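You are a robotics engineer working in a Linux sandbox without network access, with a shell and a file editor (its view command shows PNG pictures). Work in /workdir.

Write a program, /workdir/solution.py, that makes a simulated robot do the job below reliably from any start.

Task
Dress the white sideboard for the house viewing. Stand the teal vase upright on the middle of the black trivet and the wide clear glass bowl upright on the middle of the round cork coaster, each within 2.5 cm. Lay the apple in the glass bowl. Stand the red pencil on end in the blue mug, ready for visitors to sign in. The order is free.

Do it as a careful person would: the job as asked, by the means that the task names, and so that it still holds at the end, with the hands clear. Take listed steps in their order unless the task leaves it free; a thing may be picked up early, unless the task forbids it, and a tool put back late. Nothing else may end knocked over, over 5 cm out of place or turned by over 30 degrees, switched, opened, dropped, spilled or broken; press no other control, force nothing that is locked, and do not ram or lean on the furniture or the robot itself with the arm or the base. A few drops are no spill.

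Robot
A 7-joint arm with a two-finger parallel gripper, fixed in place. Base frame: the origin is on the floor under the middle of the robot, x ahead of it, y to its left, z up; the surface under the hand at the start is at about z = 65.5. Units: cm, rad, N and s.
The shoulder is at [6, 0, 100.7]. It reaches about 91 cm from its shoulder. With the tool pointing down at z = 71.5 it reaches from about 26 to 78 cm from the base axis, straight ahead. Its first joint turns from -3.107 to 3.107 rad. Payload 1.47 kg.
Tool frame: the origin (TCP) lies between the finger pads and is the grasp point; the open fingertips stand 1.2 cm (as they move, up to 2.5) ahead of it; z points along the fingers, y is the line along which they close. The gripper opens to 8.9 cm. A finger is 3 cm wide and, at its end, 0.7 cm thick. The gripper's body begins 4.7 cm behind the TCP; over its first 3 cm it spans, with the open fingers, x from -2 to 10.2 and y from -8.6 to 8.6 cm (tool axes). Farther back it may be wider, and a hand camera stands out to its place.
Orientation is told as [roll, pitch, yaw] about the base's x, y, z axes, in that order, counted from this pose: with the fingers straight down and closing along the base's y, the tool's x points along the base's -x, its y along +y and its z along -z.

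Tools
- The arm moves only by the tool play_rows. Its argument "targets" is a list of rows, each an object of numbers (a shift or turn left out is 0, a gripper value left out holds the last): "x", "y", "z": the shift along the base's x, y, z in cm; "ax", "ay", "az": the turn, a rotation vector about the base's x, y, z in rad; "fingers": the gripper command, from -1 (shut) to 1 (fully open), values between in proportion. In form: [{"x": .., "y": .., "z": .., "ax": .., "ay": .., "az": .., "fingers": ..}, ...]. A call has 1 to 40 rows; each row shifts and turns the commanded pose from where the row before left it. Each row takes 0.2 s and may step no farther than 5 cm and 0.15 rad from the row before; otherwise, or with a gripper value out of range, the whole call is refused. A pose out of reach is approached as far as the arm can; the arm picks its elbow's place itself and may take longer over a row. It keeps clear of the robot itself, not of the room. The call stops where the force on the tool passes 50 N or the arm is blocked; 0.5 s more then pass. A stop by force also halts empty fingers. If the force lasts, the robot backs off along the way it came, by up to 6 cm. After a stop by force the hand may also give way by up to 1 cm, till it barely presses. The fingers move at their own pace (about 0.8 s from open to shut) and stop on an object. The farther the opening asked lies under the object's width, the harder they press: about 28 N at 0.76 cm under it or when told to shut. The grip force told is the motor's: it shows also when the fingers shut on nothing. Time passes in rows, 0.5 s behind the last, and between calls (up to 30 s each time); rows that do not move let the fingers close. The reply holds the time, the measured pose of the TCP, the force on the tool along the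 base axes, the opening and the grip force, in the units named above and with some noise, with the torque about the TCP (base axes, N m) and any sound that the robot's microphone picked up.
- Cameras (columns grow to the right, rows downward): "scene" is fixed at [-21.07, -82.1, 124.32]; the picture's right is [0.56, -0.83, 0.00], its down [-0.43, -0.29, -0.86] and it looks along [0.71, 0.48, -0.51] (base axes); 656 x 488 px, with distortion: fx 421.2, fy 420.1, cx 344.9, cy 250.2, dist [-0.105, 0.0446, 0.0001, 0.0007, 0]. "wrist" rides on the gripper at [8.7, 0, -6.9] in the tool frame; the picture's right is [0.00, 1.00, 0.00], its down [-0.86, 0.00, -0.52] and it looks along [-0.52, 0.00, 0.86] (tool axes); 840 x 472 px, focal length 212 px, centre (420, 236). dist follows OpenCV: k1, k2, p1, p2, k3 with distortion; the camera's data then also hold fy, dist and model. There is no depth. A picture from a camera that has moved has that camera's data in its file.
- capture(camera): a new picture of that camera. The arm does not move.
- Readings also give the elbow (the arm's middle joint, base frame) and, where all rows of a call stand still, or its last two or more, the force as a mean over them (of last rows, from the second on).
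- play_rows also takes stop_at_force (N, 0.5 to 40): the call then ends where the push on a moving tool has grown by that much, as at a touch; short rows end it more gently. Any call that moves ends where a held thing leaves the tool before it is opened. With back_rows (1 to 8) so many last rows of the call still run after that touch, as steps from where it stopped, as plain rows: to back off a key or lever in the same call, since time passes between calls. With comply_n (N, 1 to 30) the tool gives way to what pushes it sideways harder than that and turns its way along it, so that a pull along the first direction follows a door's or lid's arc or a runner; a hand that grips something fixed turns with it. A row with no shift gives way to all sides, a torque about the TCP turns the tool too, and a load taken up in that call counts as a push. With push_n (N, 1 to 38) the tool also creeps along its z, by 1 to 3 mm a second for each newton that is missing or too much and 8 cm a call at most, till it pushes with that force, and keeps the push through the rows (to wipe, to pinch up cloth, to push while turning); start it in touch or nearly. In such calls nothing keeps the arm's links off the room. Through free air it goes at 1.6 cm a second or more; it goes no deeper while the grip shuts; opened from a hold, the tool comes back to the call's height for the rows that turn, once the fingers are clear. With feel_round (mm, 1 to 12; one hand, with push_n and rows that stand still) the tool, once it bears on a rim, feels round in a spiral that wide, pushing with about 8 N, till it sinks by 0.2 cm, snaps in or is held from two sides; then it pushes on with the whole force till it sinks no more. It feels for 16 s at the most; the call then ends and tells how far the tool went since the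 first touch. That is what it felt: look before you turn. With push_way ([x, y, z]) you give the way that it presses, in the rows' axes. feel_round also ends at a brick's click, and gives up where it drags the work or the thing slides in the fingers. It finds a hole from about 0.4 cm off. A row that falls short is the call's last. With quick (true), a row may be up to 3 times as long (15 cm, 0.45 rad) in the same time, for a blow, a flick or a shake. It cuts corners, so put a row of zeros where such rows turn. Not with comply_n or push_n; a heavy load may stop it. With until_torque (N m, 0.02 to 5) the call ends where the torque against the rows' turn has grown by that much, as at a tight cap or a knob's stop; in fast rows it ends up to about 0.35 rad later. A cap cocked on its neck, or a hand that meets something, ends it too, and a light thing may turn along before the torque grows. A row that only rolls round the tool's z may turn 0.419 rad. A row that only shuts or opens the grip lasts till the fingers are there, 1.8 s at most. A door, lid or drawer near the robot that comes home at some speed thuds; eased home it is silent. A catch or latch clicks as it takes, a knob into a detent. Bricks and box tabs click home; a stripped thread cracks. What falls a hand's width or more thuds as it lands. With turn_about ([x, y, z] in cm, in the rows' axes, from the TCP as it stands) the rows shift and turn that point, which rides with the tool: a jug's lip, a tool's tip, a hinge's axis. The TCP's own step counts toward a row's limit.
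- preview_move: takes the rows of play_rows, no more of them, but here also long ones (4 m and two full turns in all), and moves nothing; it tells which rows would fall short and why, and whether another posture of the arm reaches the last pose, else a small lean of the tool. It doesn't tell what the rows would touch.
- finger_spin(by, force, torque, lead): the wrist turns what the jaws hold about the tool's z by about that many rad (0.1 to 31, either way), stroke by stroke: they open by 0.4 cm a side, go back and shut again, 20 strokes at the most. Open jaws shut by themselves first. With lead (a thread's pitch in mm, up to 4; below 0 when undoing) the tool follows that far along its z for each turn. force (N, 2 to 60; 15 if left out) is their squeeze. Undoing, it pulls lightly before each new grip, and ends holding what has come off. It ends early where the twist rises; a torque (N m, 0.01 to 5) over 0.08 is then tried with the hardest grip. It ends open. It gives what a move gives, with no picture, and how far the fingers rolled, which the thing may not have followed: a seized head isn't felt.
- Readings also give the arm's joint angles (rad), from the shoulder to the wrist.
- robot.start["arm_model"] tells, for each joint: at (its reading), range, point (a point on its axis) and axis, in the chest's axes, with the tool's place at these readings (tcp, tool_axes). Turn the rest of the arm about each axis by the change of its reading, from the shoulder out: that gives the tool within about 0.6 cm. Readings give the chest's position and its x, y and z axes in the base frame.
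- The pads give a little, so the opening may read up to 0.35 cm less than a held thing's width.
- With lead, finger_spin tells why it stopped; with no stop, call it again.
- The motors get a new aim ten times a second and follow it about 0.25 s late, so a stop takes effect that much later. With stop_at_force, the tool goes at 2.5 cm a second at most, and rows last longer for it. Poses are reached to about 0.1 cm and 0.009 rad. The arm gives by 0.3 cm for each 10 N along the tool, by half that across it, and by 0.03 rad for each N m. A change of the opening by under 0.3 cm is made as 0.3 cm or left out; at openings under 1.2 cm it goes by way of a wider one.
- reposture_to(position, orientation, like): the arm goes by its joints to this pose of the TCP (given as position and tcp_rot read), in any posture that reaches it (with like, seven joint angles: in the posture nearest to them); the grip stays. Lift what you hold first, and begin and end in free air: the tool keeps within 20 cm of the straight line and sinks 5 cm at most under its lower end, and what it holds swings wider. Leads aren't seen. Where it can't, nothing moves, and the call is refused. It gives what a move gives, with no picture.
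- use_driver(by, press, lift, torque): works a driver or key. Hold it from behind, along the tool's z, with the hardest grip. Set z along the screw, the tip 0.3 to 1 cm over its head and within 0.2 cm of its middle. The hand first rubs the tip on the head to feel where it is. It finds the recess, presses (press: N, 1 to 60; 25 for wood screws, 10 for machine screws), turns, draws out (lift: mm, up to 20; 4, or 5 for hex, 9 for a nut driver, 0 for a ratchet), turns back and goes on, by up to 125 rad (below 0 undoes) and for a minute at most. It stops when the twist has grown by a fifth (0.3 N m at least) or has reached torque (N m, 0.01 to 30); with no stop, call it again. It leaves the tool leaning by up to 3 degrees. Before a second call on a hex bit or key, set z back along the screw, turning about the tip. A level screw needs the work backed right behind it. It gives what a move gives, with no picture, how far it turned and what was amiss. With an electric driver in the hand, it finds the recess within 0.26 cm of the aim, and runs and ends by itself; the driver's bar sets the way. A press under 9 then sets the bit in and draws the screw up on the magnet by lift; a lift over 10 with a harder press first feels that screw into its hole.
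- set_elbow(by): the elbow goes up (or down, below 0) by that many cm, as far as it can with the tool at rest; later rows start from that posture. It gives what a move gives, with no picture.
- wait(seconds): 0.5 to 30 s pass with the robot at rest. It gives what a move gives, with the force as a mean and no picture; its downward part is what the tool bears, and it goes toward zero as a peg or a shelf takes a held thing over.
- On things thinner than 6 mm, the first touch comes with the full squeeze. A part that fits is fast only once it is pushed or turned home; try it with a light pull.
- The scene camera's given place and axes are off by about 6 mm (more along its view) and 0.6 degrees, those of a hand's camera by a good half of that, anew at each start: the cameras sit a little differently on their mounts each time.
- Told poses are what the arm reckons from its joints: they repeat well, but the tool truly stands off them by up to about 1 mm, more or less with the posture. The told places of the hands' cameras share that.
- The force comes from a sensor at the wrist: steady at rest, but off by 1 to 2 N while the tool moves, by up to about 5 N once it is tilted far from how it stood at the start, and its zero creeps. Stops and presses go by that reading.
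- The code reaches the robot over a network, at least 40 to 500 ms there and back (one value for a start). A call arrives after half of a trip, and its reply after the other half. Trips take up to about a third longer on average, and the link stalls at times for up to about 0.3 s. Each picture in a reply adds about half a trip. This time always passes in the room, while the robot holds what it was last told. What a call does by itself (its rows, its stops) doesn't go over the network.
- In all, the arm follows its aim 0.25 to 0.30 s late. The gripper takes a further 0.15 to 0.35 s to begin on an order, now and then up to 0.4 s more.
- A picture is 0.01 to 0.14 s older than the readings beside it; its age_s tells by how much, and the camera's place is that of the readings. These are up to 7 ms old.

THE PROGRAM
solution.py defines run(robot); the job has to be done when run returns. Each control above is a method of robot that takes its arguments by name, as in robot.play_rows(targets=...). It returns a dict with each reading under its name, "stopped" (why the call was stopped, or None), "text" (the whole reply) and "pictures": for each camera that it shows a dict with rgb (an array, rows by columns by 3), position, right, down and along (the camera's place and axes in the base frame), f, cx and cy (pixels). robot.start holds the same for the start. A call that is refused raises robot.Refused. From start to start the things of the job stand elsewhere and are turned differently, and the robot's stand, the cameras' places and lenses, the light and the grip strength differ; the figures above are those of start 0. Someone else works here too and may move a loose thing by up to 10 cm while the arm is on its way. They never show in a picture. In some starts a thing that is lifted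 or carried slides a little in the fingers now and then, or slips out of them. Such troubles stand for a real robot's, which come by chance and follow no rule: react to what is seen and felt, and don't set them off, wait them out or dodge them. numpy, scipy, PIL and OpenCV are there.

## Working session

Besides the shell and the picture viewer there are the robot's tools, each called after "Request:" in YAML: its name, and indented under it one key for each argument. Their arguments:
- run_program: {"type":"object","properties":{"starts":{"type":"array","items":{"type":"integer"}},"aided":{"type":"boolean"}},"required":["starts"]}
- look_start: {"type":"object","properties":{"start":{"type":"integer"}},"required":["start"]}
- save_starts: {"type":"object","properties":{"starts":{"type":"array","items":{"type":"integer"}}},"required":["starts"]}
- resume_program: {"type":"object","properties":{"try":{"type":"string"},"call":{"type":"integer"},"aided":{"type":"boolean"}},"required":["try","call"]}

Start 0 reads:
time_s: 0.0
position: [45.04, -10.71, 105.67]
tcp_rot: [0.002, 0.0, 0.0]
ft_force: [0.0, 0.0, 0.0]
wrist_torque: [0.0, 0.0, 0.0]
gripper_width: 8.88
grasp_force: 0.0
joint angles: [-1.742, -0.757, 1.047, 2.0, 0.639, 1.581, 2.306]
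elbow: [13.59, 17.2, 123.81]
chest position: [-0.0, 0.02, 100.71]
chest axes: [[1.0, 0.0, 0.0], [0.0, 1.0, 0.0], [0.0, 0.0, 1.0]]
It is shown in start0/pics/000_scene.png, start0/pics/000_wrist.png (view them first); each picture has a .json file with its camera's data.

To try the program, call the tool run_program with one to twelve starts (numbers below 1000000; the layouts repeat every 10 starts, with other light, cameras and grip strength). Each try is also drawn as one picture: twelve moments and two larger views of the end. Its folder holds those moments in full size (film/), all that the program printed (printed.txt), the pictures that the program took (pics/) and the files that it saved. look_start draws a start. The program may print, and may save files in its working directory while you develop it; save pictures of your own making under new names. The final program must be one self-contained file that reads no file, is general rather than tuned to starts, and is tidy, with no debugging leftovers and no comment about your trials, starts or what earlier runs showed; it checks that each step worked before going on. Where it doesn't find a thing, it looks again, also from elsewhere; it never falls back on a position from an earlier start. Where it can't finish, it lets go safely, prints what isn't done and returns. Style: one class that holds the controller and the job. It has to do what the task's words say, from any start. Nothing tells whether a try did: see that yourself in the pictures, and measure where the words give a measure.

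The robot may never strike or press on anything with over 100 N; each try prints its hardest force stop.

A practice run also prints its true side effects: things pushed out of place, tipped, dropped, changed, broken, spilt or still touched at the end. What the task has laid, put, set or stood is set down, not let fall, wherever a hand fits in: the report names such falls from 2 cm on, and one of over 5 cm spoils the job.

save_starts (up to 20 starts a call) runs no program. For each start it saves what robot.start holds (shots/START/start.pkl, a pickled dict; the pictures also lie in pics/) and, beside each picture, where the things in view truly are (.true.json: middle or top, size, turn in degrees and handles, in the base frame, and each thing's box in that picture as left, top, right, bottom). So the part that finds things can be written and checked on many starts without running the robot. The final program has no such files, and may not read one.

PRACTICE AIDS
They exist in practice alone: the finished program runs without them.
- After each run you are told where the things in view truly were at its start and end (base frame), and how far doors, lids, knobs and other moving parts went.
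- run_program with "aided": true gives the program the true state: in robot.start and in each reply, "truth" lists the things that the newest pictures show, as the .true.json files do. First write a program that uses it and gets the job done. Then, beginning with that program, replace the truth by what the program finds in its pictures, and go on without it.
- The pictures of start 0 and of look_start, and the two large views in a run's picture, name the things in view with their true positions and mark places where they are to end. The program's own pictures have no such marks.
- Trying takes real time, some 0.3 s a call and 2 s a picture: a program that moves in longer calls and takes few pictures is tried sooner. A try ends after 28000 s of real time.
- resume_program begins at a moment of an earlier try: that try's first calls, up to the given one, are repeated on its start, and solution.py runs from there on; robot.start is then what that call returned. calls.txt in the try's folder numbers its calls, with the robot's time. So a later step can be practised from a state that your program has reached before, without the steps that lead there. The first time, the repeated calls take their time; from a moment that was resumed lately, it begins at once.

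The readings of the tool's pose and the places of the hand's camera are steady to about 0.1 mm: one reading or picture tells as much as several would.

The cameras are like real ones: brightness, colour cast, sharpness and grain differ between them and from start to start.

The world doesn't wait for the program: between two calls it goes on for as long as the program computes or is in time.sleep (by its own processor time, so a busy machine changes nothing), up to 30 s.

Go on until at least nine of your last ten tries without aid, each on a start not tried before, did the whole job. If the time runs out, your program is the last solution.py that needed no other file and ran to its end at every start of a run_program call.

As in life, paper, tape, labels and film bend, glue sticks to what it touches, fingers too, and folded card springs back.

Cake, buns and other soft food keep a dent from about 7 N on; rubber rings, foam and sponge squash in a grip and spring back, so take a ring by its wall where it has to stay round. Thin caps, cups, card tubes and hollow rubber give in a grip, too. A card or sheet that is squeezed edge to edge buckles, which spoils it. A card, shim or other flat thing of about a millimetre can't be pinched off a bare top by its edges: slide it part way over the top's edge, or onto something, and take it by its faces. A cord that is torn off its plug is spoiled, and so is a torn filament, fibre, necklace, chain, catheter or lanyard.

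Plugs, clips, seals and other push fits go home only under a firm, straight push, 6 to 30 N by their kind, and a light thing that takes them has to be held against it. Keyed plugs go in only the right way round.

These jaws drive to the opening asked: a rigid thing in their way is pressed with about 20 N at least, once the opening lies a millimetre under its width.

```bash
cd /workdir; ls -laR . | head -50; cat start0/pics/*.json; nproc; free -g; python3 -c "import cv2, scipy, numpy; print(cv2.__version__, scipy.__version__, numpy.__version__)"; pip list 2>/dev/null
```

```text
.:
total 16
drwxr-xr-x  4 agent agent 4096 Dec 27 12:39 .
drwxr-xr-x 22 root  root  4096 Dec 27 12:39 ..
drwxr-xr-x  2 agent agent 4096 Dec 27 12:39 pics
drwxr-xr-x  3 agent agent 4096 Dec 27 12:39 start0

./pics:
total 8
drwxr-xr-x 2 agent agent 4096 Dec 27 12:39 .
drwxr-xr-x 4 agent agent 4096 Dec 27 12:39 ..

./start0:
total 12
drwxr-xr-x 3 agent agent 4096 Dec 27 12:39 .
drwxr-xr-x 4 agent agent 4096 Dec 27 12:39 ..
drwxr-xr-x 2 agent agent 4096 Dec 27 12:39 pics

./start0/pics:
total 960
drwxr-xr-x 2 agent agent   4096 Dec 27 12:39 .
drwxr-xr-x 3 agent agent   4096 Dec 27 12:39 ..
-rw-r--r-- 1 agent agent    273 Jan  1  1970 000_scene.json
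-rw-r--r-- 1 agent agent 388384 Jan  1  1970 000_scene.png
-rw-r--r-- 1 agent agent    194 Jan  1  1970 000_wrist.json
-rw-r--r-- 1 agent agent 576997 Jan  1  1970 000_wrist.png
{"position": [-21.07, -82.1, 124.32], "right": [0.561, -0.8278, 0.0], "down": [-0.4253, -0.2882, -0.8579], "along": [0.7102, 0.4813, -0.5138], "f": 421.2, "cx": 344.9, "cy": 250.2, "fy": 420.1, "dist": [-0.105, 0.0446, 0.0001, 0.0007, 0], "model": "radial", "age_s": 0.097}{"position": [36.48, -10.69, 112.64], "right": [0.0011, 1.0, 0.0023], "down": [0.8555, -0.0021, 0.5177], "along": [0.5177, 0.0014, -0.8555], "f": 212.2, "cx": 420.0, "cy": 236.0, "age_s": 0.096}2
               total        used        free      shared  buff/cache   available
Mem:               3           0           3           0           0           3
Swap:              0           0           0
4.12.0 1.16.1 2.3.5
```

View /workdir/start0/pics/000_scene.png

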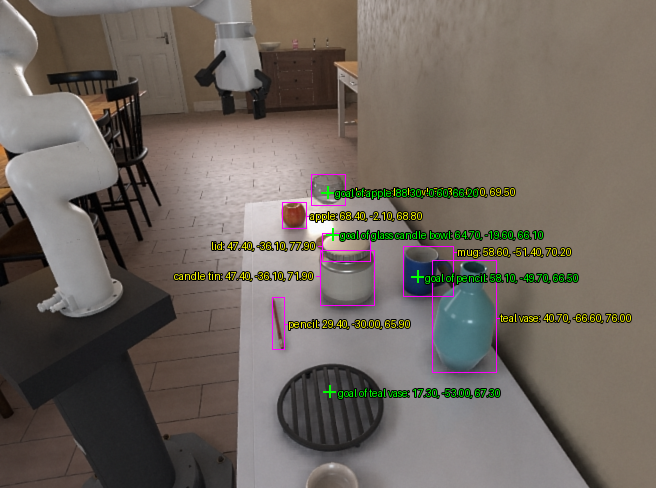

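View /workdir/start0/pics/000_wrist.png

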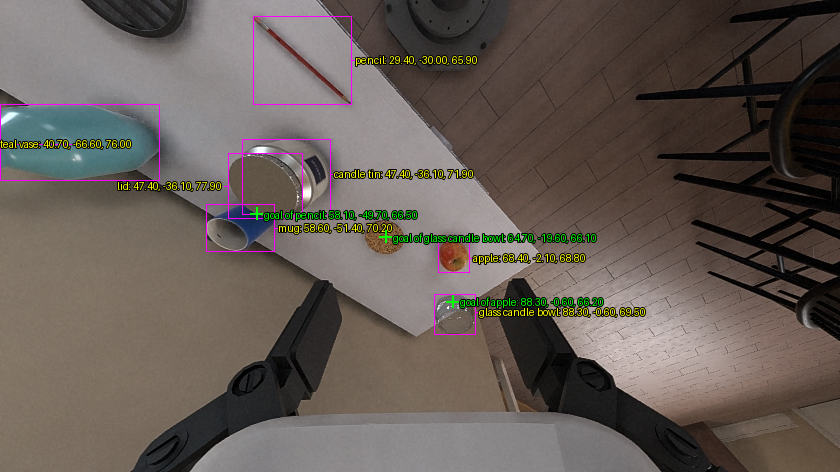

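Request:
save_starts:
  starts: [0,1,2,3,4,5,6,7,8,9,10,11,12,13,14,15,16,17,18,19]

```text
shots/0: start.pkl, pics/000_scene.true.json, pics/000_wrist.true.json
shots/1: start.pkl, pics/000_scene.true.json, pics/000_wrist.true.json
shots/2: start.pkl, pics/000_scene.true.json, pics/000_wrist.true.json
shots/3: start.pkl, pics/000_scene.true.json, pics/000_wrist.true.json
shots/4: start.pkl, pics/000_scene.true.json, pics/000_wrist.true.json
shots/5: start.pkl, pics/000_scene.true.json, pics/000_wrist.true.json
shots/6: start.pkl, pics/000_scene.true.json, pics/000_wrist.true.json
shots/7: start.pkl, pics/000_scene.true.json, pics/000_wrist.true.json
shots/8: start.pkl, pics/000_scene.true.json, pics/000_wrist.true.json
shots/9: start.pkl, pics/000_scene.true.json, pics/000_wrist.true.json
shots/10: start.pkl, pics/000_scene.true.json, pics/000_wrist.true.json
shots/11: start.pkl, pics/000_scene.true.json, pics/000_wrist.true.json
shots/12: start.pkl, pics/000_scene.true.json, pics/000_wrist.true.json
shots/13: start.pkl, pics/000_scene.true.json, pics/000_wrist.true.json
shots/14: start.pkl, pics/000_scene.true.json, pics/000_wrist.true.json
shots/15: start.pkl, pics/000_scene.true.json, pics/000_wrist.true.json
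shots/16: start.pkl, pics/000_scene.true.json, pics/000_wrist.true.json
shots/17: start.pkl, pics/000_scene.true.json, pics/000_wrist.true.json
shots/18: start.pkl, pics/000_scene.true.json, pics/000_wrist.true.json
shots/19: start.pkl, pics/000_scene.true.json, pics/000_wrist.true.json
```

```bash
cd /workdir; ls shots/0 shots/0/pics; cat shots/0/pics/000_scene.true.json; echo; cat shots/0/pics/000_wrist.true.json; echo; python3 -c "
import pickle
d=pickle.load(open('shots/0/start.pkl','rb'))
for k,v in d.items():
    if k=='pictures':
        for c,p in v.items():
            print(c,{a:(b if a!='rgb' else b.shape) for a,b in p.items()})
    else: print(k,repr(v))
"
```

```text
shots/0:
pics
start.pkl

shots/0/pics:
000_scene.json
000_scene.png
000_scene.true.json
000_wrist.json
000_wrist.png
000_wrist.true.json
{"time_s": 0.0, "things": [{"name": "teal vase", "centre": [40.7, -66.6, 76.0], "size": [10.9, 10.6, 21.0], "yaw": -94.0, "tilt": 0, "foot_top_z": [65.5, 86.5], "box": [432, 260, 496, 372]}, {"name": "trivet", "top": [17.3, -53.0, 67.3], "size": [12.2, 12.2], "yaw": 43.0}, {"name": "glass candle bowl", "centre": [88.3, -0.6, 69.5], "size": [11.9, 11.6, 8.0], "yaw": -59.0, "tilt": 0, "foot_top_z": [65.5, 73.5], "box": [311, 174, 345, 205]}, {"name": "coaster", "top": [64.7, -19.6, 66.1], "size": [8.0, 8.0], "yaw": 180.0}, {"name": "apple", "centre": [68.4, -2.1, 68.8], "size": [7.5, 7.5, 6.5], "yaw": -95.0, "tilt": 0, "foot_top_z": [65.5, 72.0], "box": [282, 202, 306, 228]}, {"name": "pencil", "centre": [29.4, -30.0, 65.9], "size": [17.2, 0.8, 0.8], "yaw": 49.0, "tilt": 0, "foot_top_z": [65.5, 66.3], "box": [272, 297, 284, 349]}, {"name": "mug", "centre": [58.6, -51.4, 70.2], "size": [11.6, 7.8, 9.5], "yaw": -73.0, "tilt": 0, "foot_top_z": [65.5, 75.0], "handles":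 [[60.1, -56.6, 71.0]], "box": [403, 246, 453, 296]}, {"name": "lid", "centre": [47.4, -36.1, 77.9], "size": [10.7, 10.5, 1.5], "yaw": 135.0, "tilt": 0, "foot_top_z": [77.1, 78.6], "box": [322, 233, 370, 261]}, {"name": "candle tin", "centre": [47.4, -36.1, 71.9], "size": [12.4, 12.4, 12.8], "yaw": 135.0, "tilt": 0, "foot_top_z": [65.5, 78.3], "box": [320, 250, 374, 305]}]}
{"time_s": 0.0, "things": [{"name": "teal vase", "centre": [40.7, -66.6, 76.0], "size": [10.9, 10.6, 21.0], "yaw": -94.0, "tilt": 0, "foot_top_z": [65.5, 86.5], "box": [0, 104, 159, 180]}, {"name": "trivet", "top": [17.3, -53.0, 67.3], "size": [12.2, 12.2], "yaw": 43.0}, {"name": "glass candle bowl", "centre": [88.3, -0.6, 69.5], "size": [11.9, 11.6, 8.0], "yaw": -59.0, "tilt": 0, "foot_top_z": [65.5, 73.5], "box": [434, 294, 475, 334]}, {"name": "coaster", "top": [64.7, -19.6, 66.1], "size": [8.0, 8.0], "yaw": 180.0}, {"name": "apple", "centre": [68.4, -2.1, 68.8], "size": [7.5, 7.5, 6.5], "yaw": -95.0, "tilt": 0, "foot_top_z": [65.5, 72.0], "box": [438, 239, 469, 272]}, {"name": "pencil", "centre": [29.4, -30.0, 65.9], "size": [17.2, 0.8, 0.8], "yaw": 49.0, "tilt": 0, "foot_top_z": [65.5, 66.3], "box": [253, 16, 351, 104]}, {"name": "mug", "centre": [58.6, -51.4, 70.2], "size": [11.6, 7.8, 9.5], "yaw": -73.0, "tilt": 0, "foot_top_z": [65.5, 75.0], "handles": [[60.1, -56.6, 71.0]], "box": [206, 204, 274, 251]}, {"name": "lid", "centre": [47.4, -36.1, 77.9], "size": [10.7, 10.5, 1.5], "yaw": 135.0, "tilt": 0, "foot_top_z": [77.1, 78.6], "box": [228, 153, 302, 218]}, {"name": "candle tin", "centre": [47.4, -36.1, 71.9], "size": [12.4, 12.4, 12.8], "yaw": 135.0, "tilt": 0, "foot_top_z": [65.5, 78.3], "box": [242, 139, 330, 214]}]}
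stopped None
text 'time_s: 0.0\nposition: [45.04, -10.71, 105.67]\ntcp_rot: [0.002, 0.0, 0.0]\nft_force: [0.0, 0.0, 0.0]\nwrist_torque: [0.0, 0.0, 0.0]\ngripper_width: 8.88\ngrasp_force: 0.0\njoint angles: [-1.742, -0.757, 1.047, 2.0, 0.639, 1.581, 2.306]\nelbow: [13.59, 17.2, 123.81]\nchest position: [-0.0, 0.02, 100.71]\nchest axes: [[1.0, 0.0, 0.0], [0.0, 1.0, 0.0], [0.0, 0.0, 1.0]]'
time_s 0.0
position [45.04, -10.71, 105.67]
tcp_rot [0.002, 0.0, 0.0]
ft_force [0.0, 0.0, 0.0]
wrist_torque [0.0, 0.0, 0.0]
gripper_width 8.88
grasp_force 0.0
joint angles [-1.742, -0.757, 1.047, 2.0, 0.639, 1.581, 2.306]
elbow [13.59, 17.2, 123.81]
chest position [-0.0, 0.02, 100.71]
chest axes [[1.0, 0.0, 0.0], [0.0, 1.0, 0.0], [0.0, 0.0, 1.0]]
scene {'position': array([-21.07, -82.1 , 124.32]), 'right': array([ 0.561 , -0.8278,  0.    ]), 'down': array([-0.4253, -0.2882, -0.8579]), 'along': array([ 0.7102,  0.4813, -0.5138]), 'f': 421.2, 'cx': 344.9, 'cy': 250.2, 'fy': 420.1, 'dist': array([-1.05e-01,  4.46e-02,  1.00e-04,  7.00e-04,  0.00e+00]), 'model': 'radial', 'age_s': 0.097, 'rgb': (488, 656, 3)}
wrist {'position': array([ 36.48, -10.69, 112.64]), 'right': array([0.0011, 1.    , 0.0023]), 'down': array([ 0.8555, -0.0021,  0.5177]), 'along': array([ 0.5177,  0.0014, -0.8555]), 'f': 212.2, 'cx': 420.0, 'cy': 236.0, 'age_s': 0.096, 'rgb': (472, 840, 3)}
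arm_model {'at': [-1.74219, -0.75817, 1.04685, 2.00067, 0.63879, 1.58109, 2.30523], 'range': [[-3.05433, 3.05433], [-2.02458, 2.05949], [-3.05433, 3.05433], [-0.05236, 3.15905], [-3.05433, 3.05433], [-1.65806, 3.10669], [-3.05433, 3.05433]], 'point': [[6.0, 0.0, 0.0], [6.0, 0.0, 0.0], [9.44, 19.85, 21.28], [13.59, 17.2, 23.08], [39.93, -5.08, 29.65], [39.93, -5.08, 29.65], [45.03, -10.71, 19.95]], 'axis': [[0.0, 0.0, 1.0], [0.9853, -0.1705, 0.0], [0.1173, 0.6775, 0.7261], [0.6003, 0.5342, -0.5953], [0.6703, -0.742, 0.0101], [0.7421, 0.6703, 0.0011], [0.0006, 0.0009, -1.0]], 'slides': [False, False, False, False, False, False, False], 'tcp': [45.04, -10.7, 4.97], 'tool_axes': [[-1.0, -0.0002, -0.0006], [-0.0002, 1.0, 0.0009], [0.0006, 0.0009, -1.0]]}
```

```bash
cd /workdir; mkdir -p viz; python3 -c "
import pickle, cv2, numpy as np
for g in range(3):
    rows=[]
    for s in range(g*4,min(g*4+4,10)):
        d=pickle.load(open(f'shots/{s}/start.pkl','rb'))
        a=d['pictures']['scene']['rgb'];b=d['pictures']['wrist']['rgb']
        print(s,a.shape,b.shape,d['position'],d['tcp_rot'],d['pictures']['scene']['position'],d['pictures']['scene']['f'],d['pictures']['wrist']['f'])
        a=cv2.resize(a,(int(a.shape[1]*472/a.shape[0]),472)); b=cv2.resize(b,(int(b.shape[1]*472/b.shape[0]),472))
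        r=np.zeros((472,1600,3),np.uint8); x=np.hstack([a,b])[:,:1600]; r[:,:x.shape[1]]=x
        rows.append(r)
    cv2.imwrite(f'viz/g{g}.png',np.vstack(rows)[:,:,::-1])
"
```

```text
0 (488, 656, 3) (472, 840, 3) [45.04, -10.71, 105.67] [0.002, 0.0, 0.0] [-21.07 -82.1  124.32] 421.2 212.2
1 (488, 656, 3) (472, 840, 3) [25.98, 43.57, 103.79] [0.0, 0.0, 0.0] [ 57.63  92.1  125.08] 439.5 212.2
2 (488, 656, 3) (472, 840, 3) [46.23, -3.02, 98.19] [-0.002, 0.0, -0.002] [  4.    88.64 106.87] 550.9 212.2
3 (488, 656, 3) (472, 840, 3) [19.07, 30.62, 103.48] [0.002, 0.0, 0.0] [-19.13 114.41 115.48] 485.7 212.2
4 (488, 656, 3) (472, 840, 3) [41.36, 33.79, 101.68] [0.0, 0.0, 0.0] [-31.95  59.09 114.63] 533.6 212.2
5 (488, 656, 3) (472, 840, 3) [36.38, 14.46, 99.71] [-0.002, 0.002, -0.001] [112.01  -5.3  118.99] 564.9 212.2
6 (488, 656, 3) (472, 840, 3) [44.34, -18.02, 104.68] [0.0, 0.0, 0.0] [ 15.94 -61.96 120.44] 474.7 212.2
7 (488, 656, 3) (472, 840, 3) [37.36, 11.79, 105.58] [0.0, 0.0, -0.002] [-12.96 112.52 129.21] 613.9 212.2
8 (488, 656, 3) (472, 840, 3) [40.74, 8.62, 103.13] [0.0, 0.0, 0.002] [-40.97 101.29 100.99] 592.5 212.2
9 (488, 656, 3) (472, 840, 3) [42.31, 7.12, 106.64] [0.0, 0.0, -0.002] [ 24.53  94.68 126.93] 549.1 212.2
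```

View /workdir/viz/g0.png

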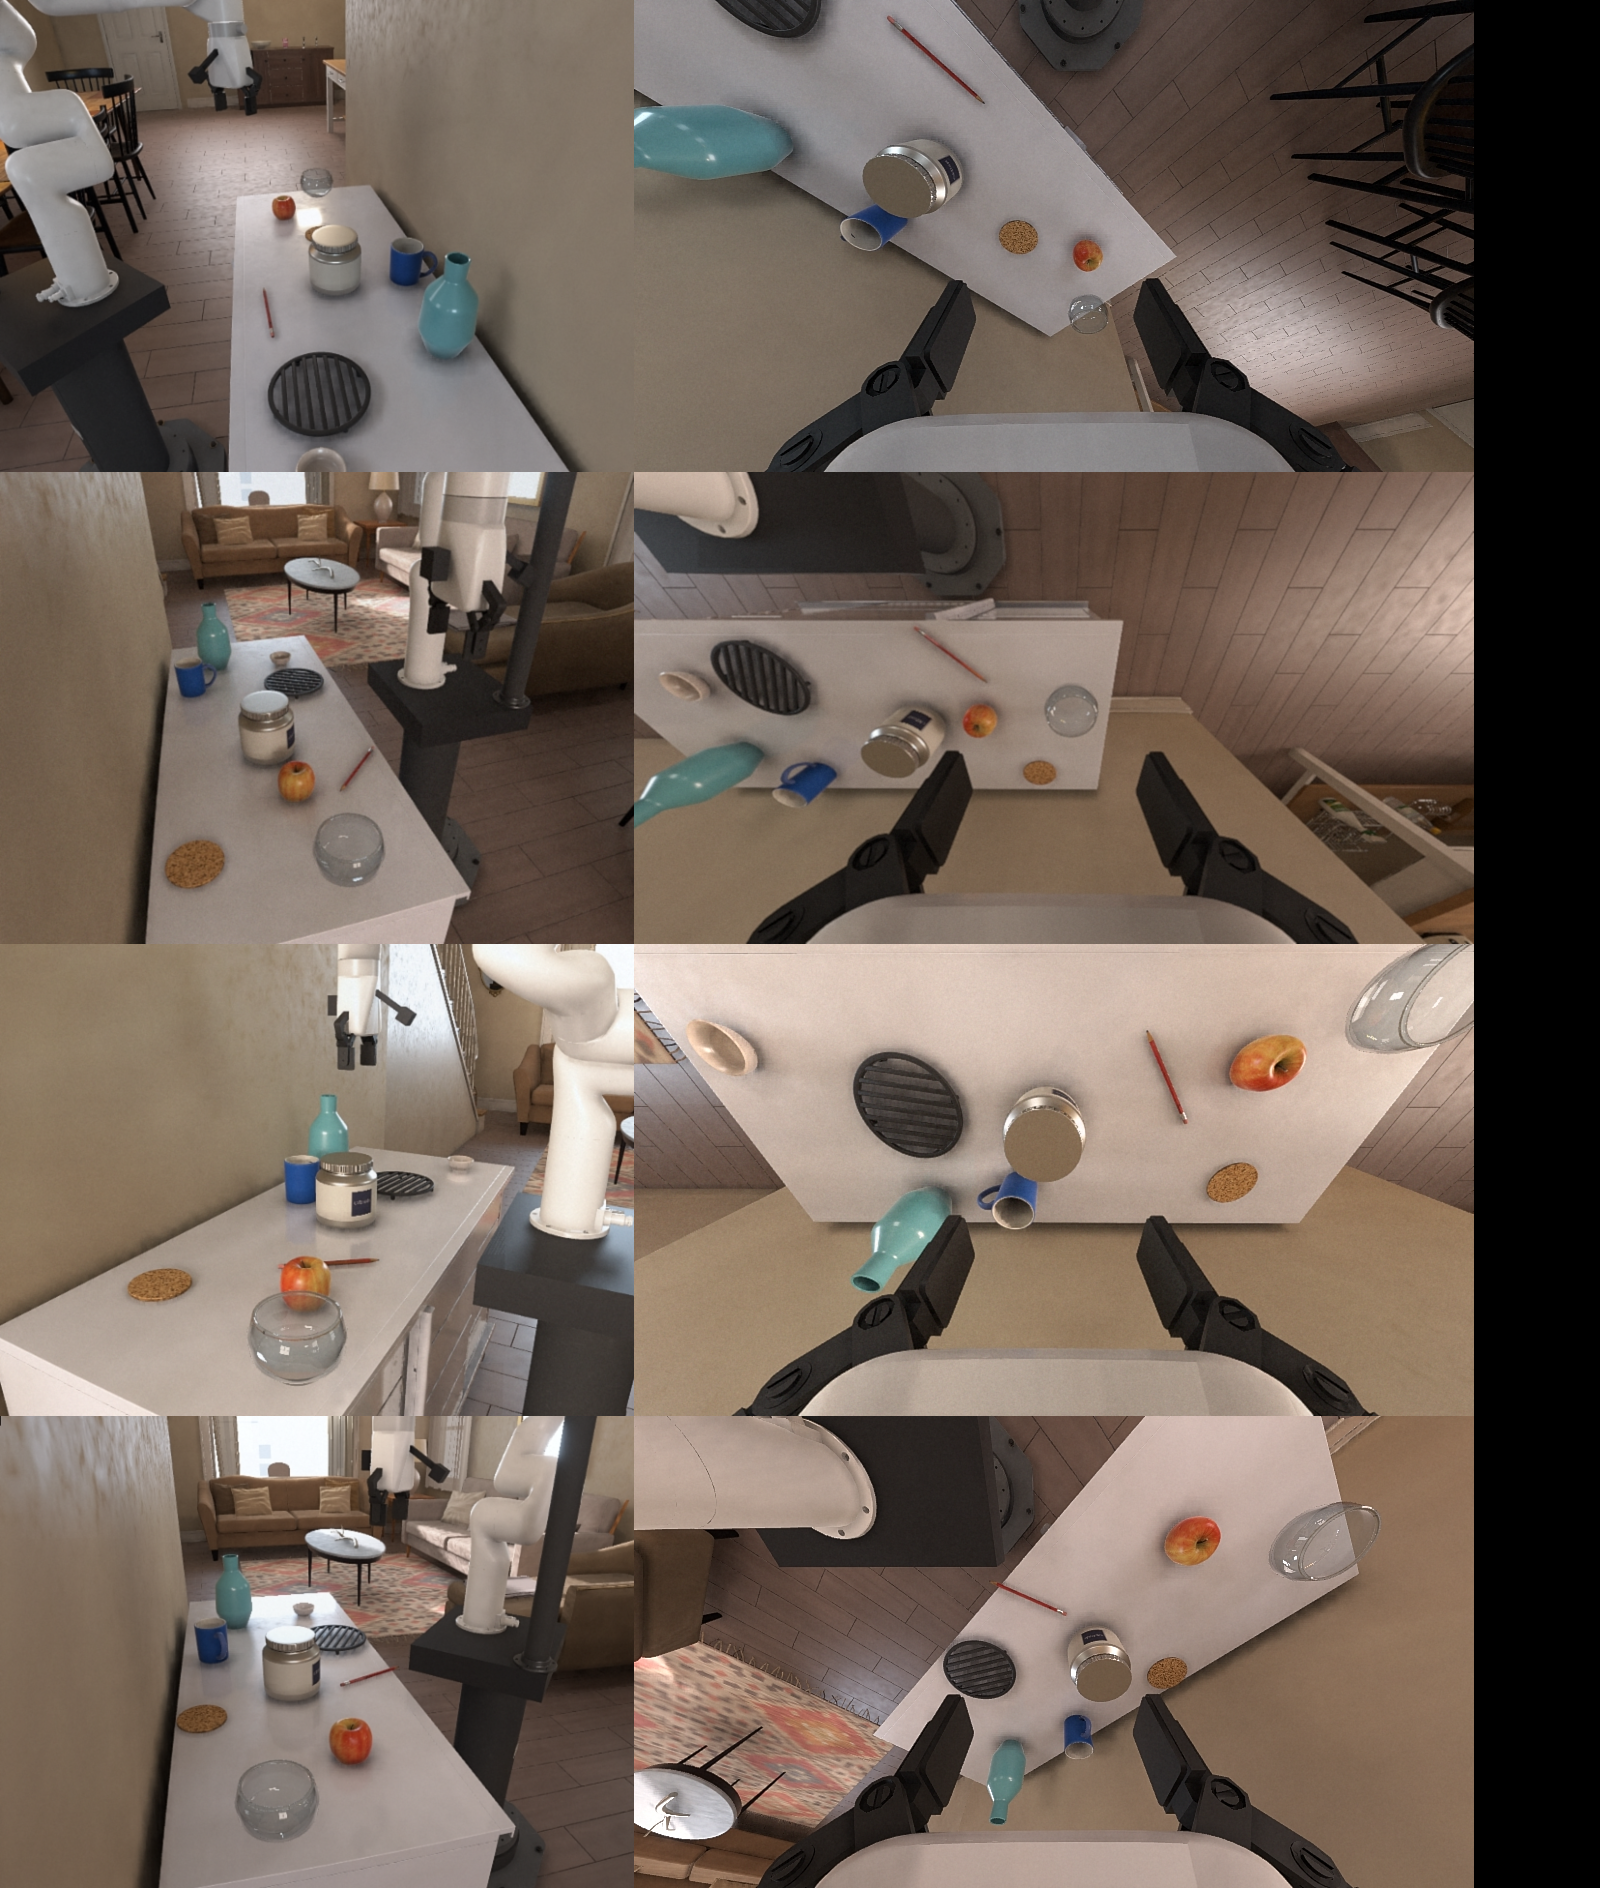

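View /workdir/viz/g1.png

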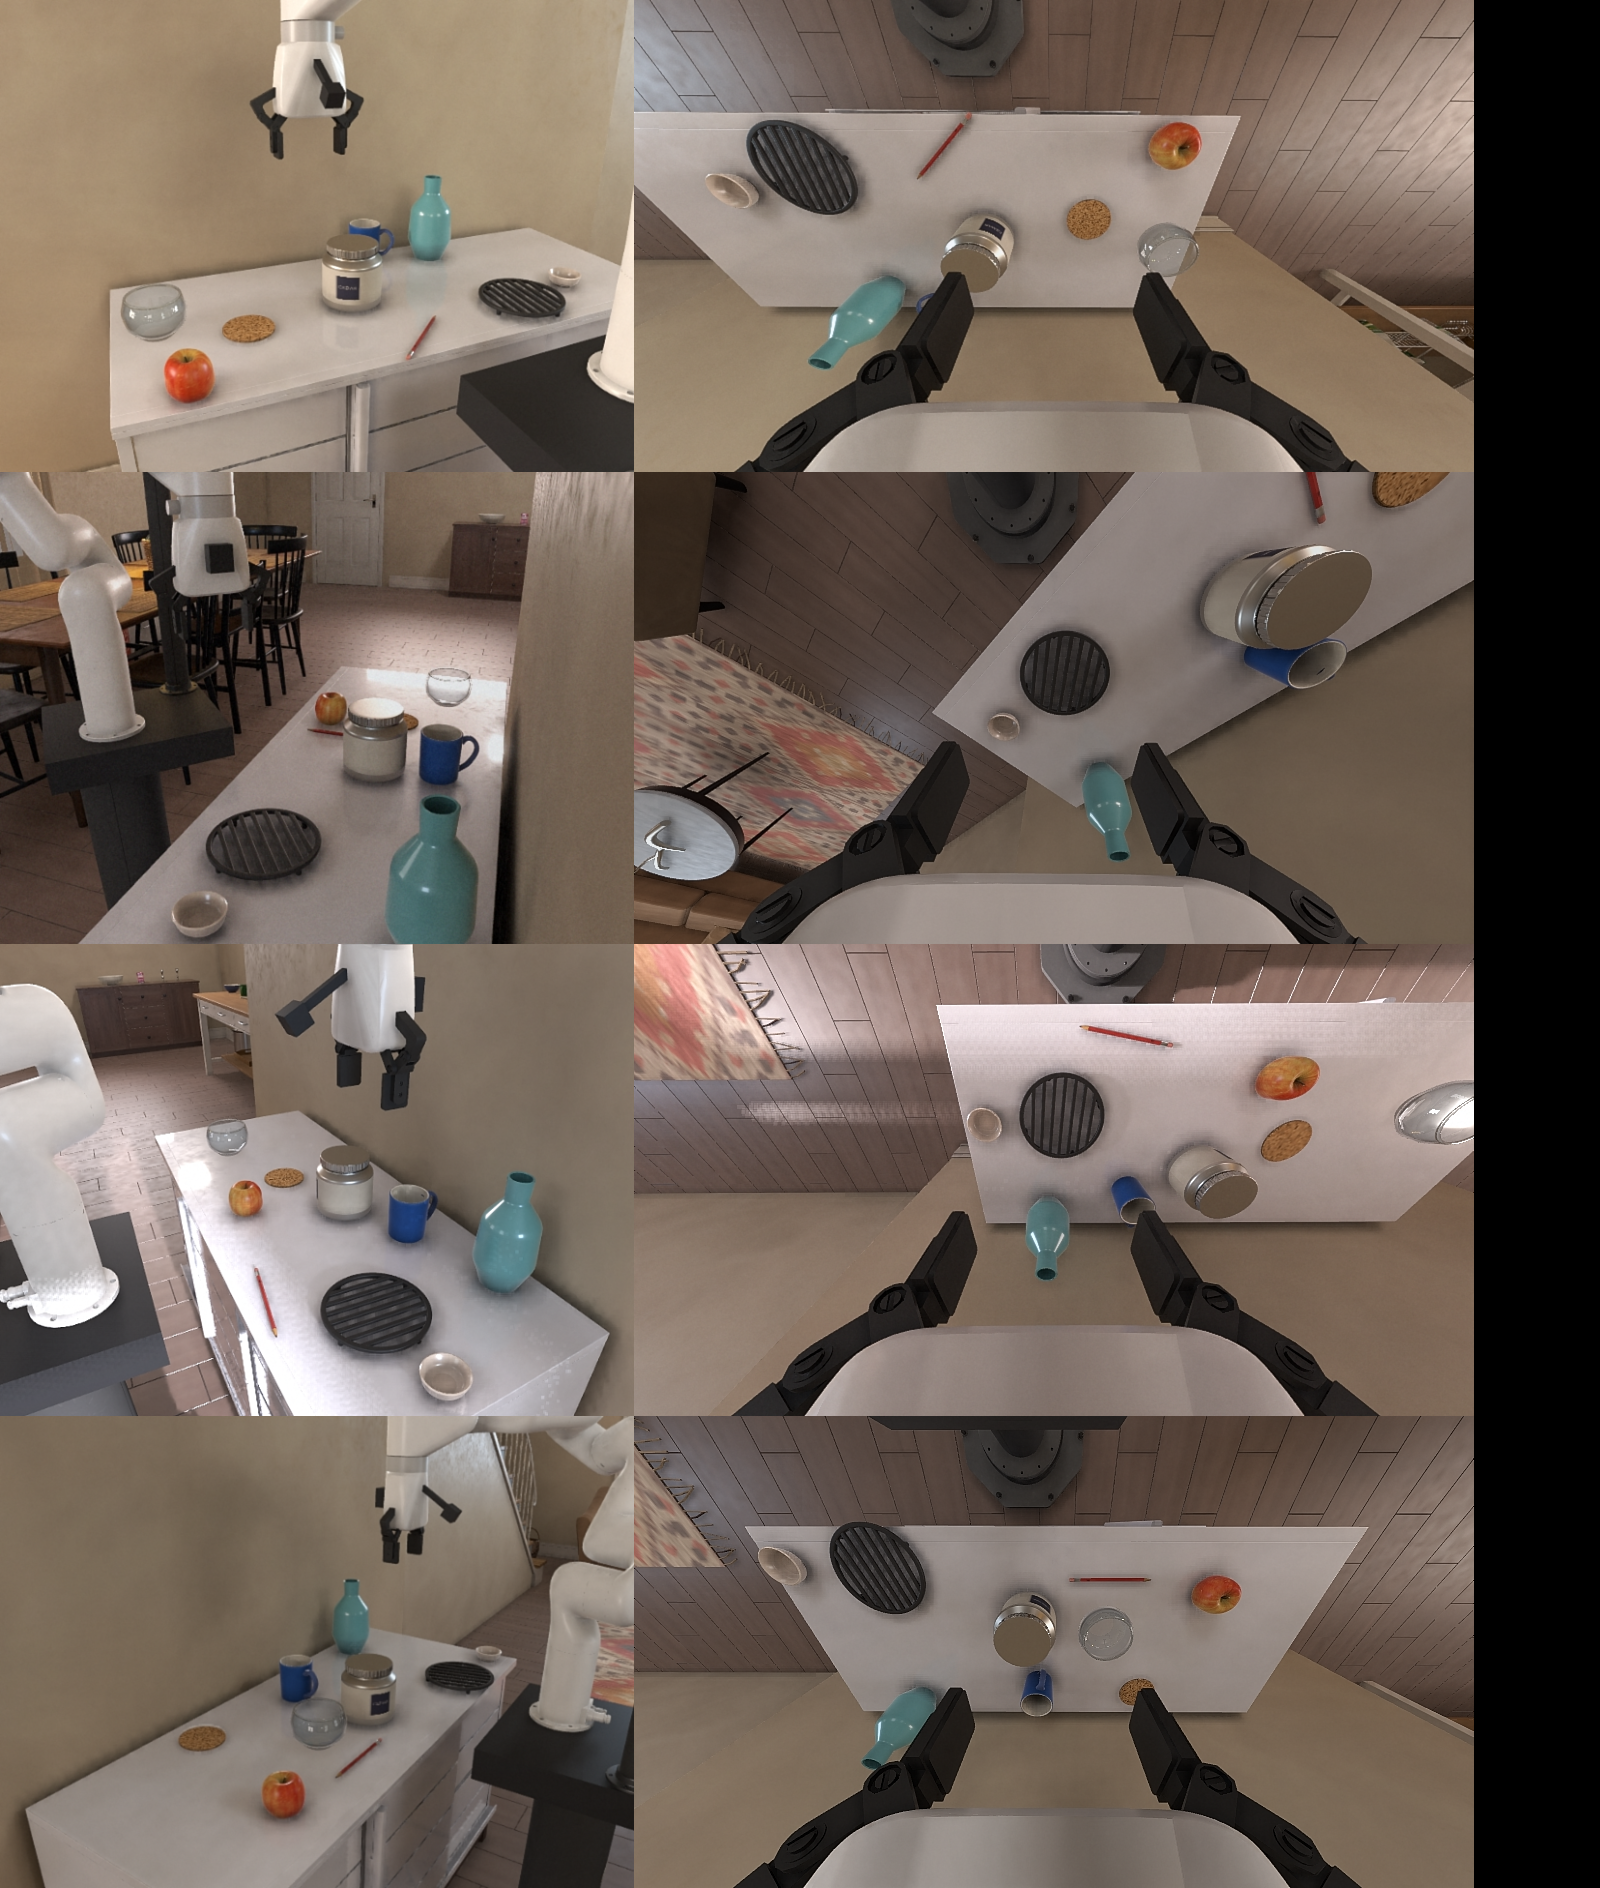

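View /workdir/viz/g2.png

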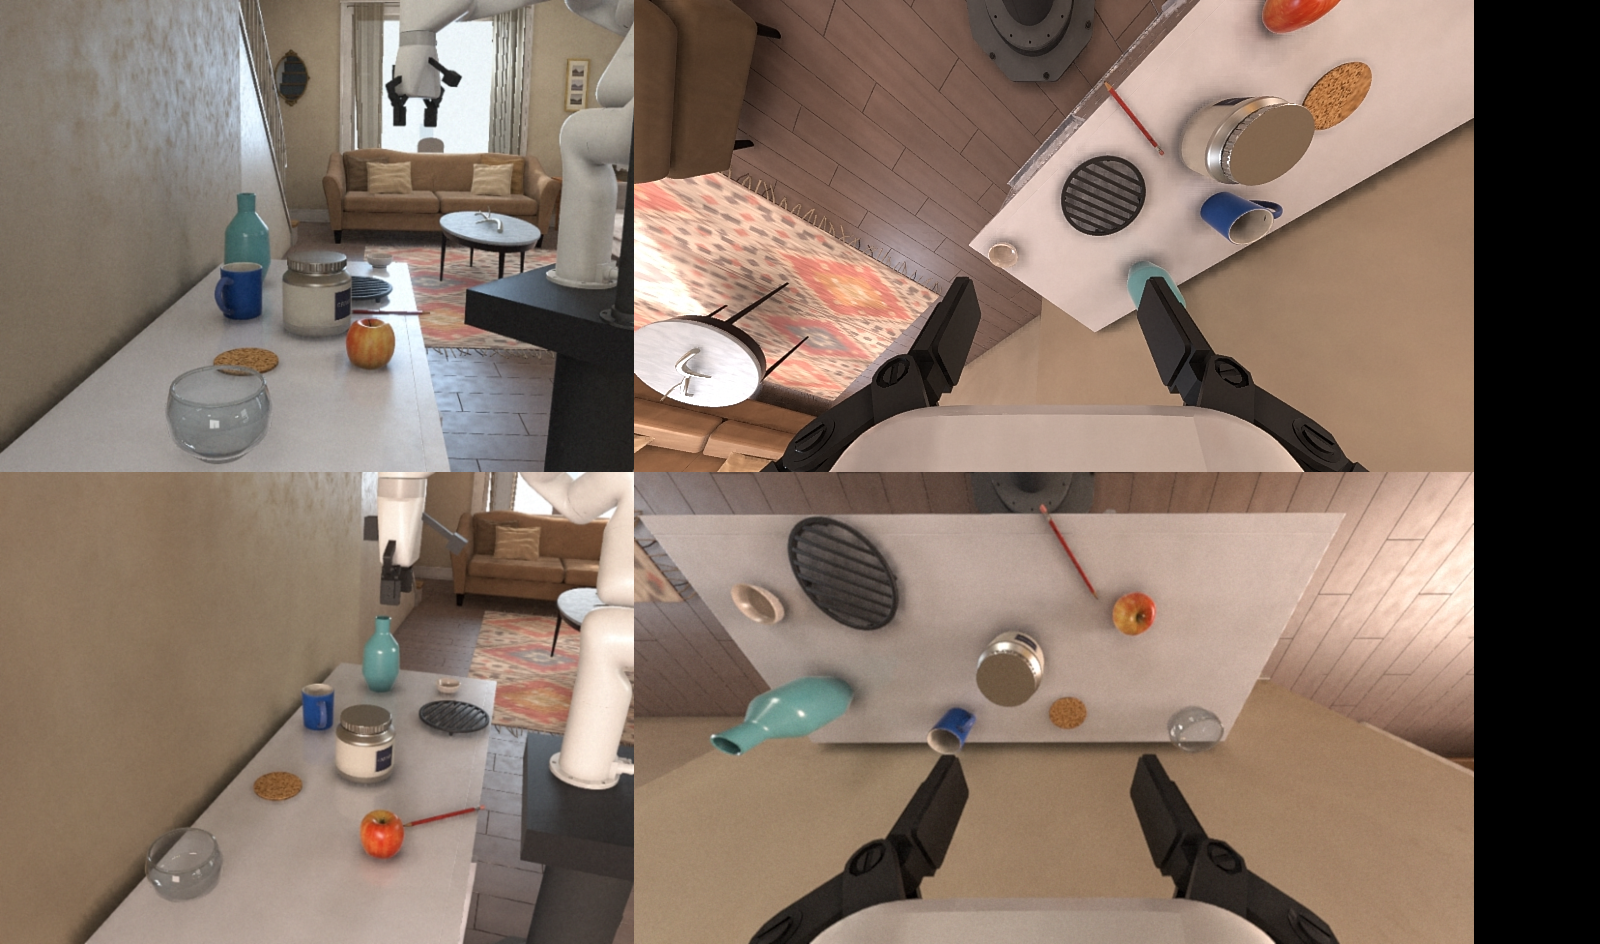

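```bash
cd /workdir; python3 -c "
import json
for s in range(20):
    T={}
    for c in ('scene','wrist'):
        for t in json.load(open(f'shots/{s}/pics/000_{c}.true.json'))['things']:
            T.setdefault(t['name'],t).setdefault('in',[]).append(c[0])
    if s>=12: continue
    print('---',s)
    for n,t in T.items():
        p=t.get('centre',t.get('top'))
        print('  ',n,p,'r=%.0f'%((p[0]**2+p[1]**2)**.5),t['size'],t['yaw'],t.get('foot_top_z',''),t.get('handles',''),''.join(t['in']))
"
```

```text
--- 0
   teal vase [40.7, -66.6, 76.0] r=78 [10.9, 10.6, 21.0] -94.0 [65.5, 86.5]  sw
   trivet [17.3, -53.0, 67.3] r=56 [12.2, 12.2] 43.0   sw
   glass candle bowl [88.3, -0.6, 69.5] r=88 [11.9, 11.6, 8.0] -59.0 [65.5, 73.5]  sw
   coaster [64.7, -19.6, 66.1] r=68 [8.0, 8.0] 180.0   sw
   apple [68.4, -2.1, 68.8] r=68 [7.5, 7.5, 6.5] -95.0 [65.5, 72.0]  sw
   pencil [29.4, -30.0, 65.9] r=42 [17.2, 0.8, 0.8] 49.0 [65.5, 66.3]  sw
   mug [58.6, -51.4, 70.2] r=78 [11.6, 7.8, 9.5] -73.0 [65.5, 75.0] [[60.1, -56.6, 71.0]] sw
   lid [47.4, -36.1, 77.9] r=60 [10.7, 10.5, 1.5] 135.0 [77.1, 78.6]  sw
   candle tin [47.4, -36.1, 71.9] r=60 [12.4, 12.4, 12.8] 135.0 [65.5, 78.3]  sw
--- 1
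   teal vase [58.5, -42.6, 76.0] r=72 [10.9, 10.6, 21.0] -167.0 [65.5, 86.5]  sw
   trivet [36.5, -21.7, 67.3] r=42 [12.2, 12.2] -30.0   sw
   glass candle bowl [41.6, 47.1, 69.5] r=63 [11.9, 11.6, 8.0] 73.0 [65.5, 73.5]  sw
   coaster [66.5, 39.1, 66.1] r=77 [8.0, 8.0] 170.0   sw
   apple [45.8, 25.8, 68.8] r=53 [7.5, 7.5, 6.5] -90.0 [65.5, 72.0]  sw
   pencil [31.1, 21.7, 65.9] r=38 [17.2, 0.8, 0.8] 47.0 [65.5, 66.3]  sw
   mug [64.4, -25.7, 70.2] r=69 [11.6, 7.8, 9.5] 175.0 [65.5, 75.0] [[59.1, -25.2, 71.0]] sw
--- 2
   teal vase [66.8, -30.4, 76.0] r=73 [10.9, 10.6, 21.0] -156.0 [65.5, 86.5]  sw
   trivet [46.8, -28.5, 67.3] r=55 [12.2, 12.2] 82.0   ssww
   glass candle bowl [32.2, 42.8, 69.5] r=54 [11.9, 11.6, 8.0] 75.0 [65.5, 73.5]  sw
   coaster [62.3, 35.3, 66.1] r=72 [8.0, 8.0] -20.0   sw
   apple [39.5, 28.5, 68.8] r=49 [7.5, 7.5, 6.5] 18.0 [65.5, 72.0]  sw
   pencil [42.2, 16.1, 65.9] r=45 [17.2, 0.8, 0.8] -144.0 [65.5, 66.3]  sw
   mug [62.9, -12.4, 70.2] r=64 [11.6, 7.8, 9.5] -96.0 [65.5, 75.0] [[62.4, -17.7, 71.0]] sw
   lid [49.0, -4.6, 77.9] r=49 [10.7, 10.5, 1.5] 180.0 [77.1, 78.6]  sw
   candle tin [49.0, -4.6, 71.9] r=49 [12.4, 12.4, 12.8] 180.0 [65.5, 78.3]  sw
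--- 3
   teal vase [74.5, 16.5, 76.0] r=76 [10.9, 10.6, 21.0] -103.0 [65.5, 86.5]  sw
   trivet [42.5, 12.1, 67.3] r=44 [12.2, 12.2] -75.0   sw
   glass candle bowl [13.4, 75.1, 69.5] r=76 [11.9, 11.6, 8.0] 146.0 [65.5, 73.5]  sw
   coaster [44.0, 60.3, 66.1] r=75 [8.0, 8.0] 28.0   sw
   apple [13.1, 54.7, 68.8] r=56 [7.5, 7.5, 6.5] 168.0 [65.5, 72.0]  sw
   pencil [24.0, 25.6, 65.9] r=35 [17.2, 0.8, 0.8] -114.0 [65.4, 66.3]  sw
   mug [61.3, 38.1, 70.2] r=72 [11.6, 7.8, 9.5] 159.0 [65.5, 75.0] [[56.2, 40.0, 71.0]] sw
   lid [36.2, 40.2, 77.9] r=54 [10.7, 10.5, 1.5] -135.0 [77.1, 78.6]  sw
   candle tin [36.2, 40.2, 71.9] r=54 [12.4, 12.4, 12.8] -135.0 [65.5, 78.3]  sw
--- 4
   teal vase [75.1, -10.6, 76.0] r=76 [10.9, 10.6, 21.0] 100.0 [65.5, 86.5]  sw
   trivet [44.0, -14.4, 67.3] r=46 [12.2, 12.2] 175.0   sw
   glass candle bowl [59.4, 58.4, 69.5] r=83 [11.9, 11.6, 8.0] -127.0 [65.5, 73.5]  sw
   coaster [54.7, 41.8, 66.1] r=69 [8.0, 8.0] -47.0   ssww
   apple [38.6, 54.9, 68.8] r=67 [7.5, 7.5, 6.5] 155.0 [65.5, 72.0]  sw
   pencil [39.6, 12.8, 65.9] r=42 [17.2, 0.8, 0.8] -49.0 [65.5, 66.3]  sw
   mug [78.5, 4.3, 70.2] r=79 [11.6, 7.8, 9.5] -128.0 [65.5, 75.0] [[75.2, 0.0, 71.0]] sw
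   lid [59.0, 18.4, 77.9] r=62 [10.7, 10.5, 1.5] 180.0 [77.1, 78.6]  sw
   candle tin [59.0, 18.4, 71.9] r=62 [12.4, 12.4, 12.8] 180.0 [65.5, 78.3]  sw
--- 5
   teal vase [73.3, 27.3, 76.0] r=78 [10.9, 10.6, 21.0] -133.0 [65.5, 86.5]  sw
   trivet [44.9, 16.8, 67.3] r=48 [12.2, 12.2] -7.0   ssww
   glass candle bowl [9.4, 81.1, 69.5] r=82 [11.9, 11.6, 8.0] 65.0 [65.5, 73.5]  sw
   apple [5.3, 49.1, 68.8] r=49 [7.5, 7.5, 6.5] -163.0 [65.5, 72.0]  sw
   pencil [14.5, 47.7, 65.9] r=50 [17.2, 0.8, 0.8] -136.0 [65.5, 66.3]  sw
   mug [40.0, 56.8, 70.2] r=69 [11.6, 7.8, 9.5] 67.0 [65.5, 75.0] [[42.2, 61.7, 71.0]] sw
   lid [30.5, 45.8, 77.9] r=55 [10.7, 10.5, 1.5] -135.0 [77.1, 78.6]  sw
   small dish [56.7, 3.4, 67.0] r=57 [7.2, 7.0, 2.9] -135.0 [65.5, 68.4]  sw
   candle tin [30.5, 45.8, 71.9] r=55 [12.4, 12.4, 12.8] -135.0 [65.5, 78.3]  sw
--- 6
   teal vase [72.7, -19.6, 76.0] r=75 [10.9, 10.6, 21.0] 42.0 [65.5, 86.5]  sw
   trivet [48.3, -16.3, 67.3] r=51 [12.2, 12.2] -5.0   ssww
   glass candle bowl [46.5, 58.6, 69.5] r=75 [11.9, 11.6, 8.0] -178.0 [65.5, 73.5]  sw
   coaster [54.0, 35.5, 66.1] r=65 [8.0, 8.0] -9.0   sw
   apple [40.5, 25.1, 68.8] r=48 [7.5, 7.5, 6.5] 35.0 [65.5, 72.0]  sw
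   pencil [33.6, -4.6, 65.9] r=34 [17.2, 0.8, 0.8] -100.0 [65.5, 66.3]  sw
   mug [68.5, 0.7, 70.2] r=69 [11.6, 7.8, 9.5] 2.0 [65.5, 75.0] [[73.8, 1.0, 71.0]] sw
   small dish [49.1, -32.5, 67.0] r=59 [7.2, 7.0, 2.9] 180.0 [65.5, 68.4]  sw
--- 7
   teal vase [72.4, -26.8, 76.0] r=77 [10.9, 10.6, 21.0] 100.0 [65.5, 86.5]  sw
   trivet [37.2, -24.2, 67.3] r=44 [12.2, 12.2] 15.0   sw
   glass candle bowl [49.3, 23.1, 69.5] r=54 [11.9, 11.6, 8.0] 121.0 [65.5, 73.5]  sw
   coaster [70.6, 35.9, 66.1] r=79 [8.0, 8.0] 36.0   sw
   apple [41.2, 45.4, 68.8] r=61 [7.5, 7.5, 6.5] -172.0 [65.5, 72.0]  sw
   pencil [38.8, 23.7, 65.9] r=45 [17.2, 0.8, 0.8] 90.0 [65.5, 66.3]  sw
   mug [64.9, 8.0, 70.2] r=65 [11.6, 7.8, 9.5] 167.0 [65.5, 75.0] [[59.6, 9.2, 71.0]] sw
   lid [47.4, 6.0, 77.9] r=48 [10.7, 10.5, 1.5] 180.0 [77.1, 78.6]  sw
   candle tin [47.4, 6.0, 71.9] r=48 [12.4, 12.4, 12.8] 180.0 [65.5, 78.3]  sw
--- 8
   teal vase [69.9, 32.0, 76.0] r=77 [10.9, 10.6, 21.0] -170.0 [65.5, 86.5]  sw
   trivet [48.8, 18.7, 67.3] r=52 [12.2, 12.2] -114.0   ssww
   glass candle bowl [11.3, 72.7, 69.5] r=74 [11.9, 11.6, 8.0] -7.0 [65.5, 73.5]  sw
   coaster [30.5, 57.3, 66.1] r=65 [8.0, 8.0] -145.0   sw
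   apple [18.7, 42.2, 68.8] r=46 [7.5, 7.5, 6.5] 2.0 [65.5, 72.0]  sw
   pencil [34.0, 23.3, 65.9] r=41 [17.2, 0.8, 0.8] -132.0 [65.4, 66.3]  sw
   mug [50.5, 46.8, 70.2] r=69 [11.6, 7.8, 9.5] 111.0 [65.5, 75.0] [[48.6, 51.8, 71.0]] sw
   lid [36.8, 38.2, 77.9] r=53 [10.7, 10.5, 1.5] -135.0 [77.1, 78.6]  sw
   small dish [62.9, -4.2, 67.0] r=63 [7.2, 7.0, 2.9] -135.0 [65.5, 68.4]  sw
--- 9
   teal vase [56.7, -46.3, 76.0] r=73 [10.9, 10.6, 21.0] -3.0 [65.5, 86.5]  sw
   trivet [33.5, -31.3, 67.3] r=46 [12.2, 12.2] 70.0   sw
   glass candle bowl [65.7, 42.3, 69.5] r=78 [11.9, 11.6, 8.0] 42.0 [65.5, 73.5]  sw
   coaster [64.0, 11.1, 66.1] r=65 [8.0, 8.0] -178.0   sw
   apple [39.3, 22.9, 68.8] r=45 [7.5, 7.5, 6.5] 125.0 [65.5, 72.0]  sw
   pencil [29.9, 10.7, 65.9] r=32 [17.2, 0.8, 0.8] 38.0 [65.5, 66.3]  sw
   mug [64.8, -16.6, 70.2] r=67 [11.6, 7.8, 9.5] 120.0 [65.5, 75.0] [[62.1, -11.9, 71.0]] sw
   lid [49.0, -1.1, 77.9] r=49 [10.7, 10.5, 1.5] 180.0 [77.1, 78.6]  sw
   candle tin [49.0, -1.1, 71.9] r=49 [12.4, 12.4, 12.8] 180.0 [65.5, 78.3]  sw
--- 10
   teal vase [40.7, -66.6, 76.0] r=78 [10.9, 10.6, 21.0] -94.0 [65.5, 86.5]  sw
   trivet [17.3, -53.0, 67.3] r=56 [12.2, 12.2] 43.0   sw
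   glass candle bowl [88.3, -0.6, 69.5] r=88 [11.9, 11.6, 8.0] -59.0 [65.5, 73.5]  sw
   coaster [64.7, -19.6, 66.1] r=68 [8.0, 8.0] 180.0   sw
   apple [68.4, -2.1, 68.8] r=68 [7.5, 7.5, 6.5] -95.0 [65.5, 72.0]  sw
   pencil [29.4, -30.0, 65.9] r=42 [17.2, 0.8, 0.8] 49.0 [65.5, 66.3]  sw
   mug [58.6, -51.4, 70.2] r=78 [11.6, 7.8, 9.5] -73.0 [65.5, 75.0] [[60.1, -56.6, 71.0]] sw
   lid [47.4, -36.1, 77.9] r=60 [10.7, 10.5, 1.5] 135.0 [77.1, 78.6]  sw
   candle tin [47.4, -36.1, 71.9] r=60 [12.4, 12.4, 12.8] 135.0 [65.5, 78.3]  sw
--- 11
   teal vase [58.5, -42.6, 76.0] r=72 [10.9, 10.6, 21.0] -167.0 [65.5, 86.5]  sw
   trivet [36.5, -21.7, 67.3] r=42 [12.2, 12.2] -30.0   sw
   glass candle bowl [41.6, 47.1, 69.5] r=63 [11.9, 11.6, 8.0] 73.0 [65.5, 73.5]  sw
   coaster [66.5, 39.1, 66.1] r=77 [8.0, 8.0] 170.0   sw
   apple [45.8, 25.8, 68.8] r=53 [7.5, 7.5, 6.5] -90.0 [65.5, 72.0]  sw
   pencil [31.1, 21.7, 65.9] r=38 [17.2, 0.8, 0.8] 47.0 [65.5, 66.3]  sw
   mug [64.4, -25.7, 70.2] r=69 [11.6, 7.8, 9.5] 175.0 [65.5, 75.0] [[59.1, -25.2, 71.0]] sw
   lid [49.0, 9.4, 77.9] r=50 [10.7, 10.5, 1.5] 180.0 [77.1, 78.6]  sw
```

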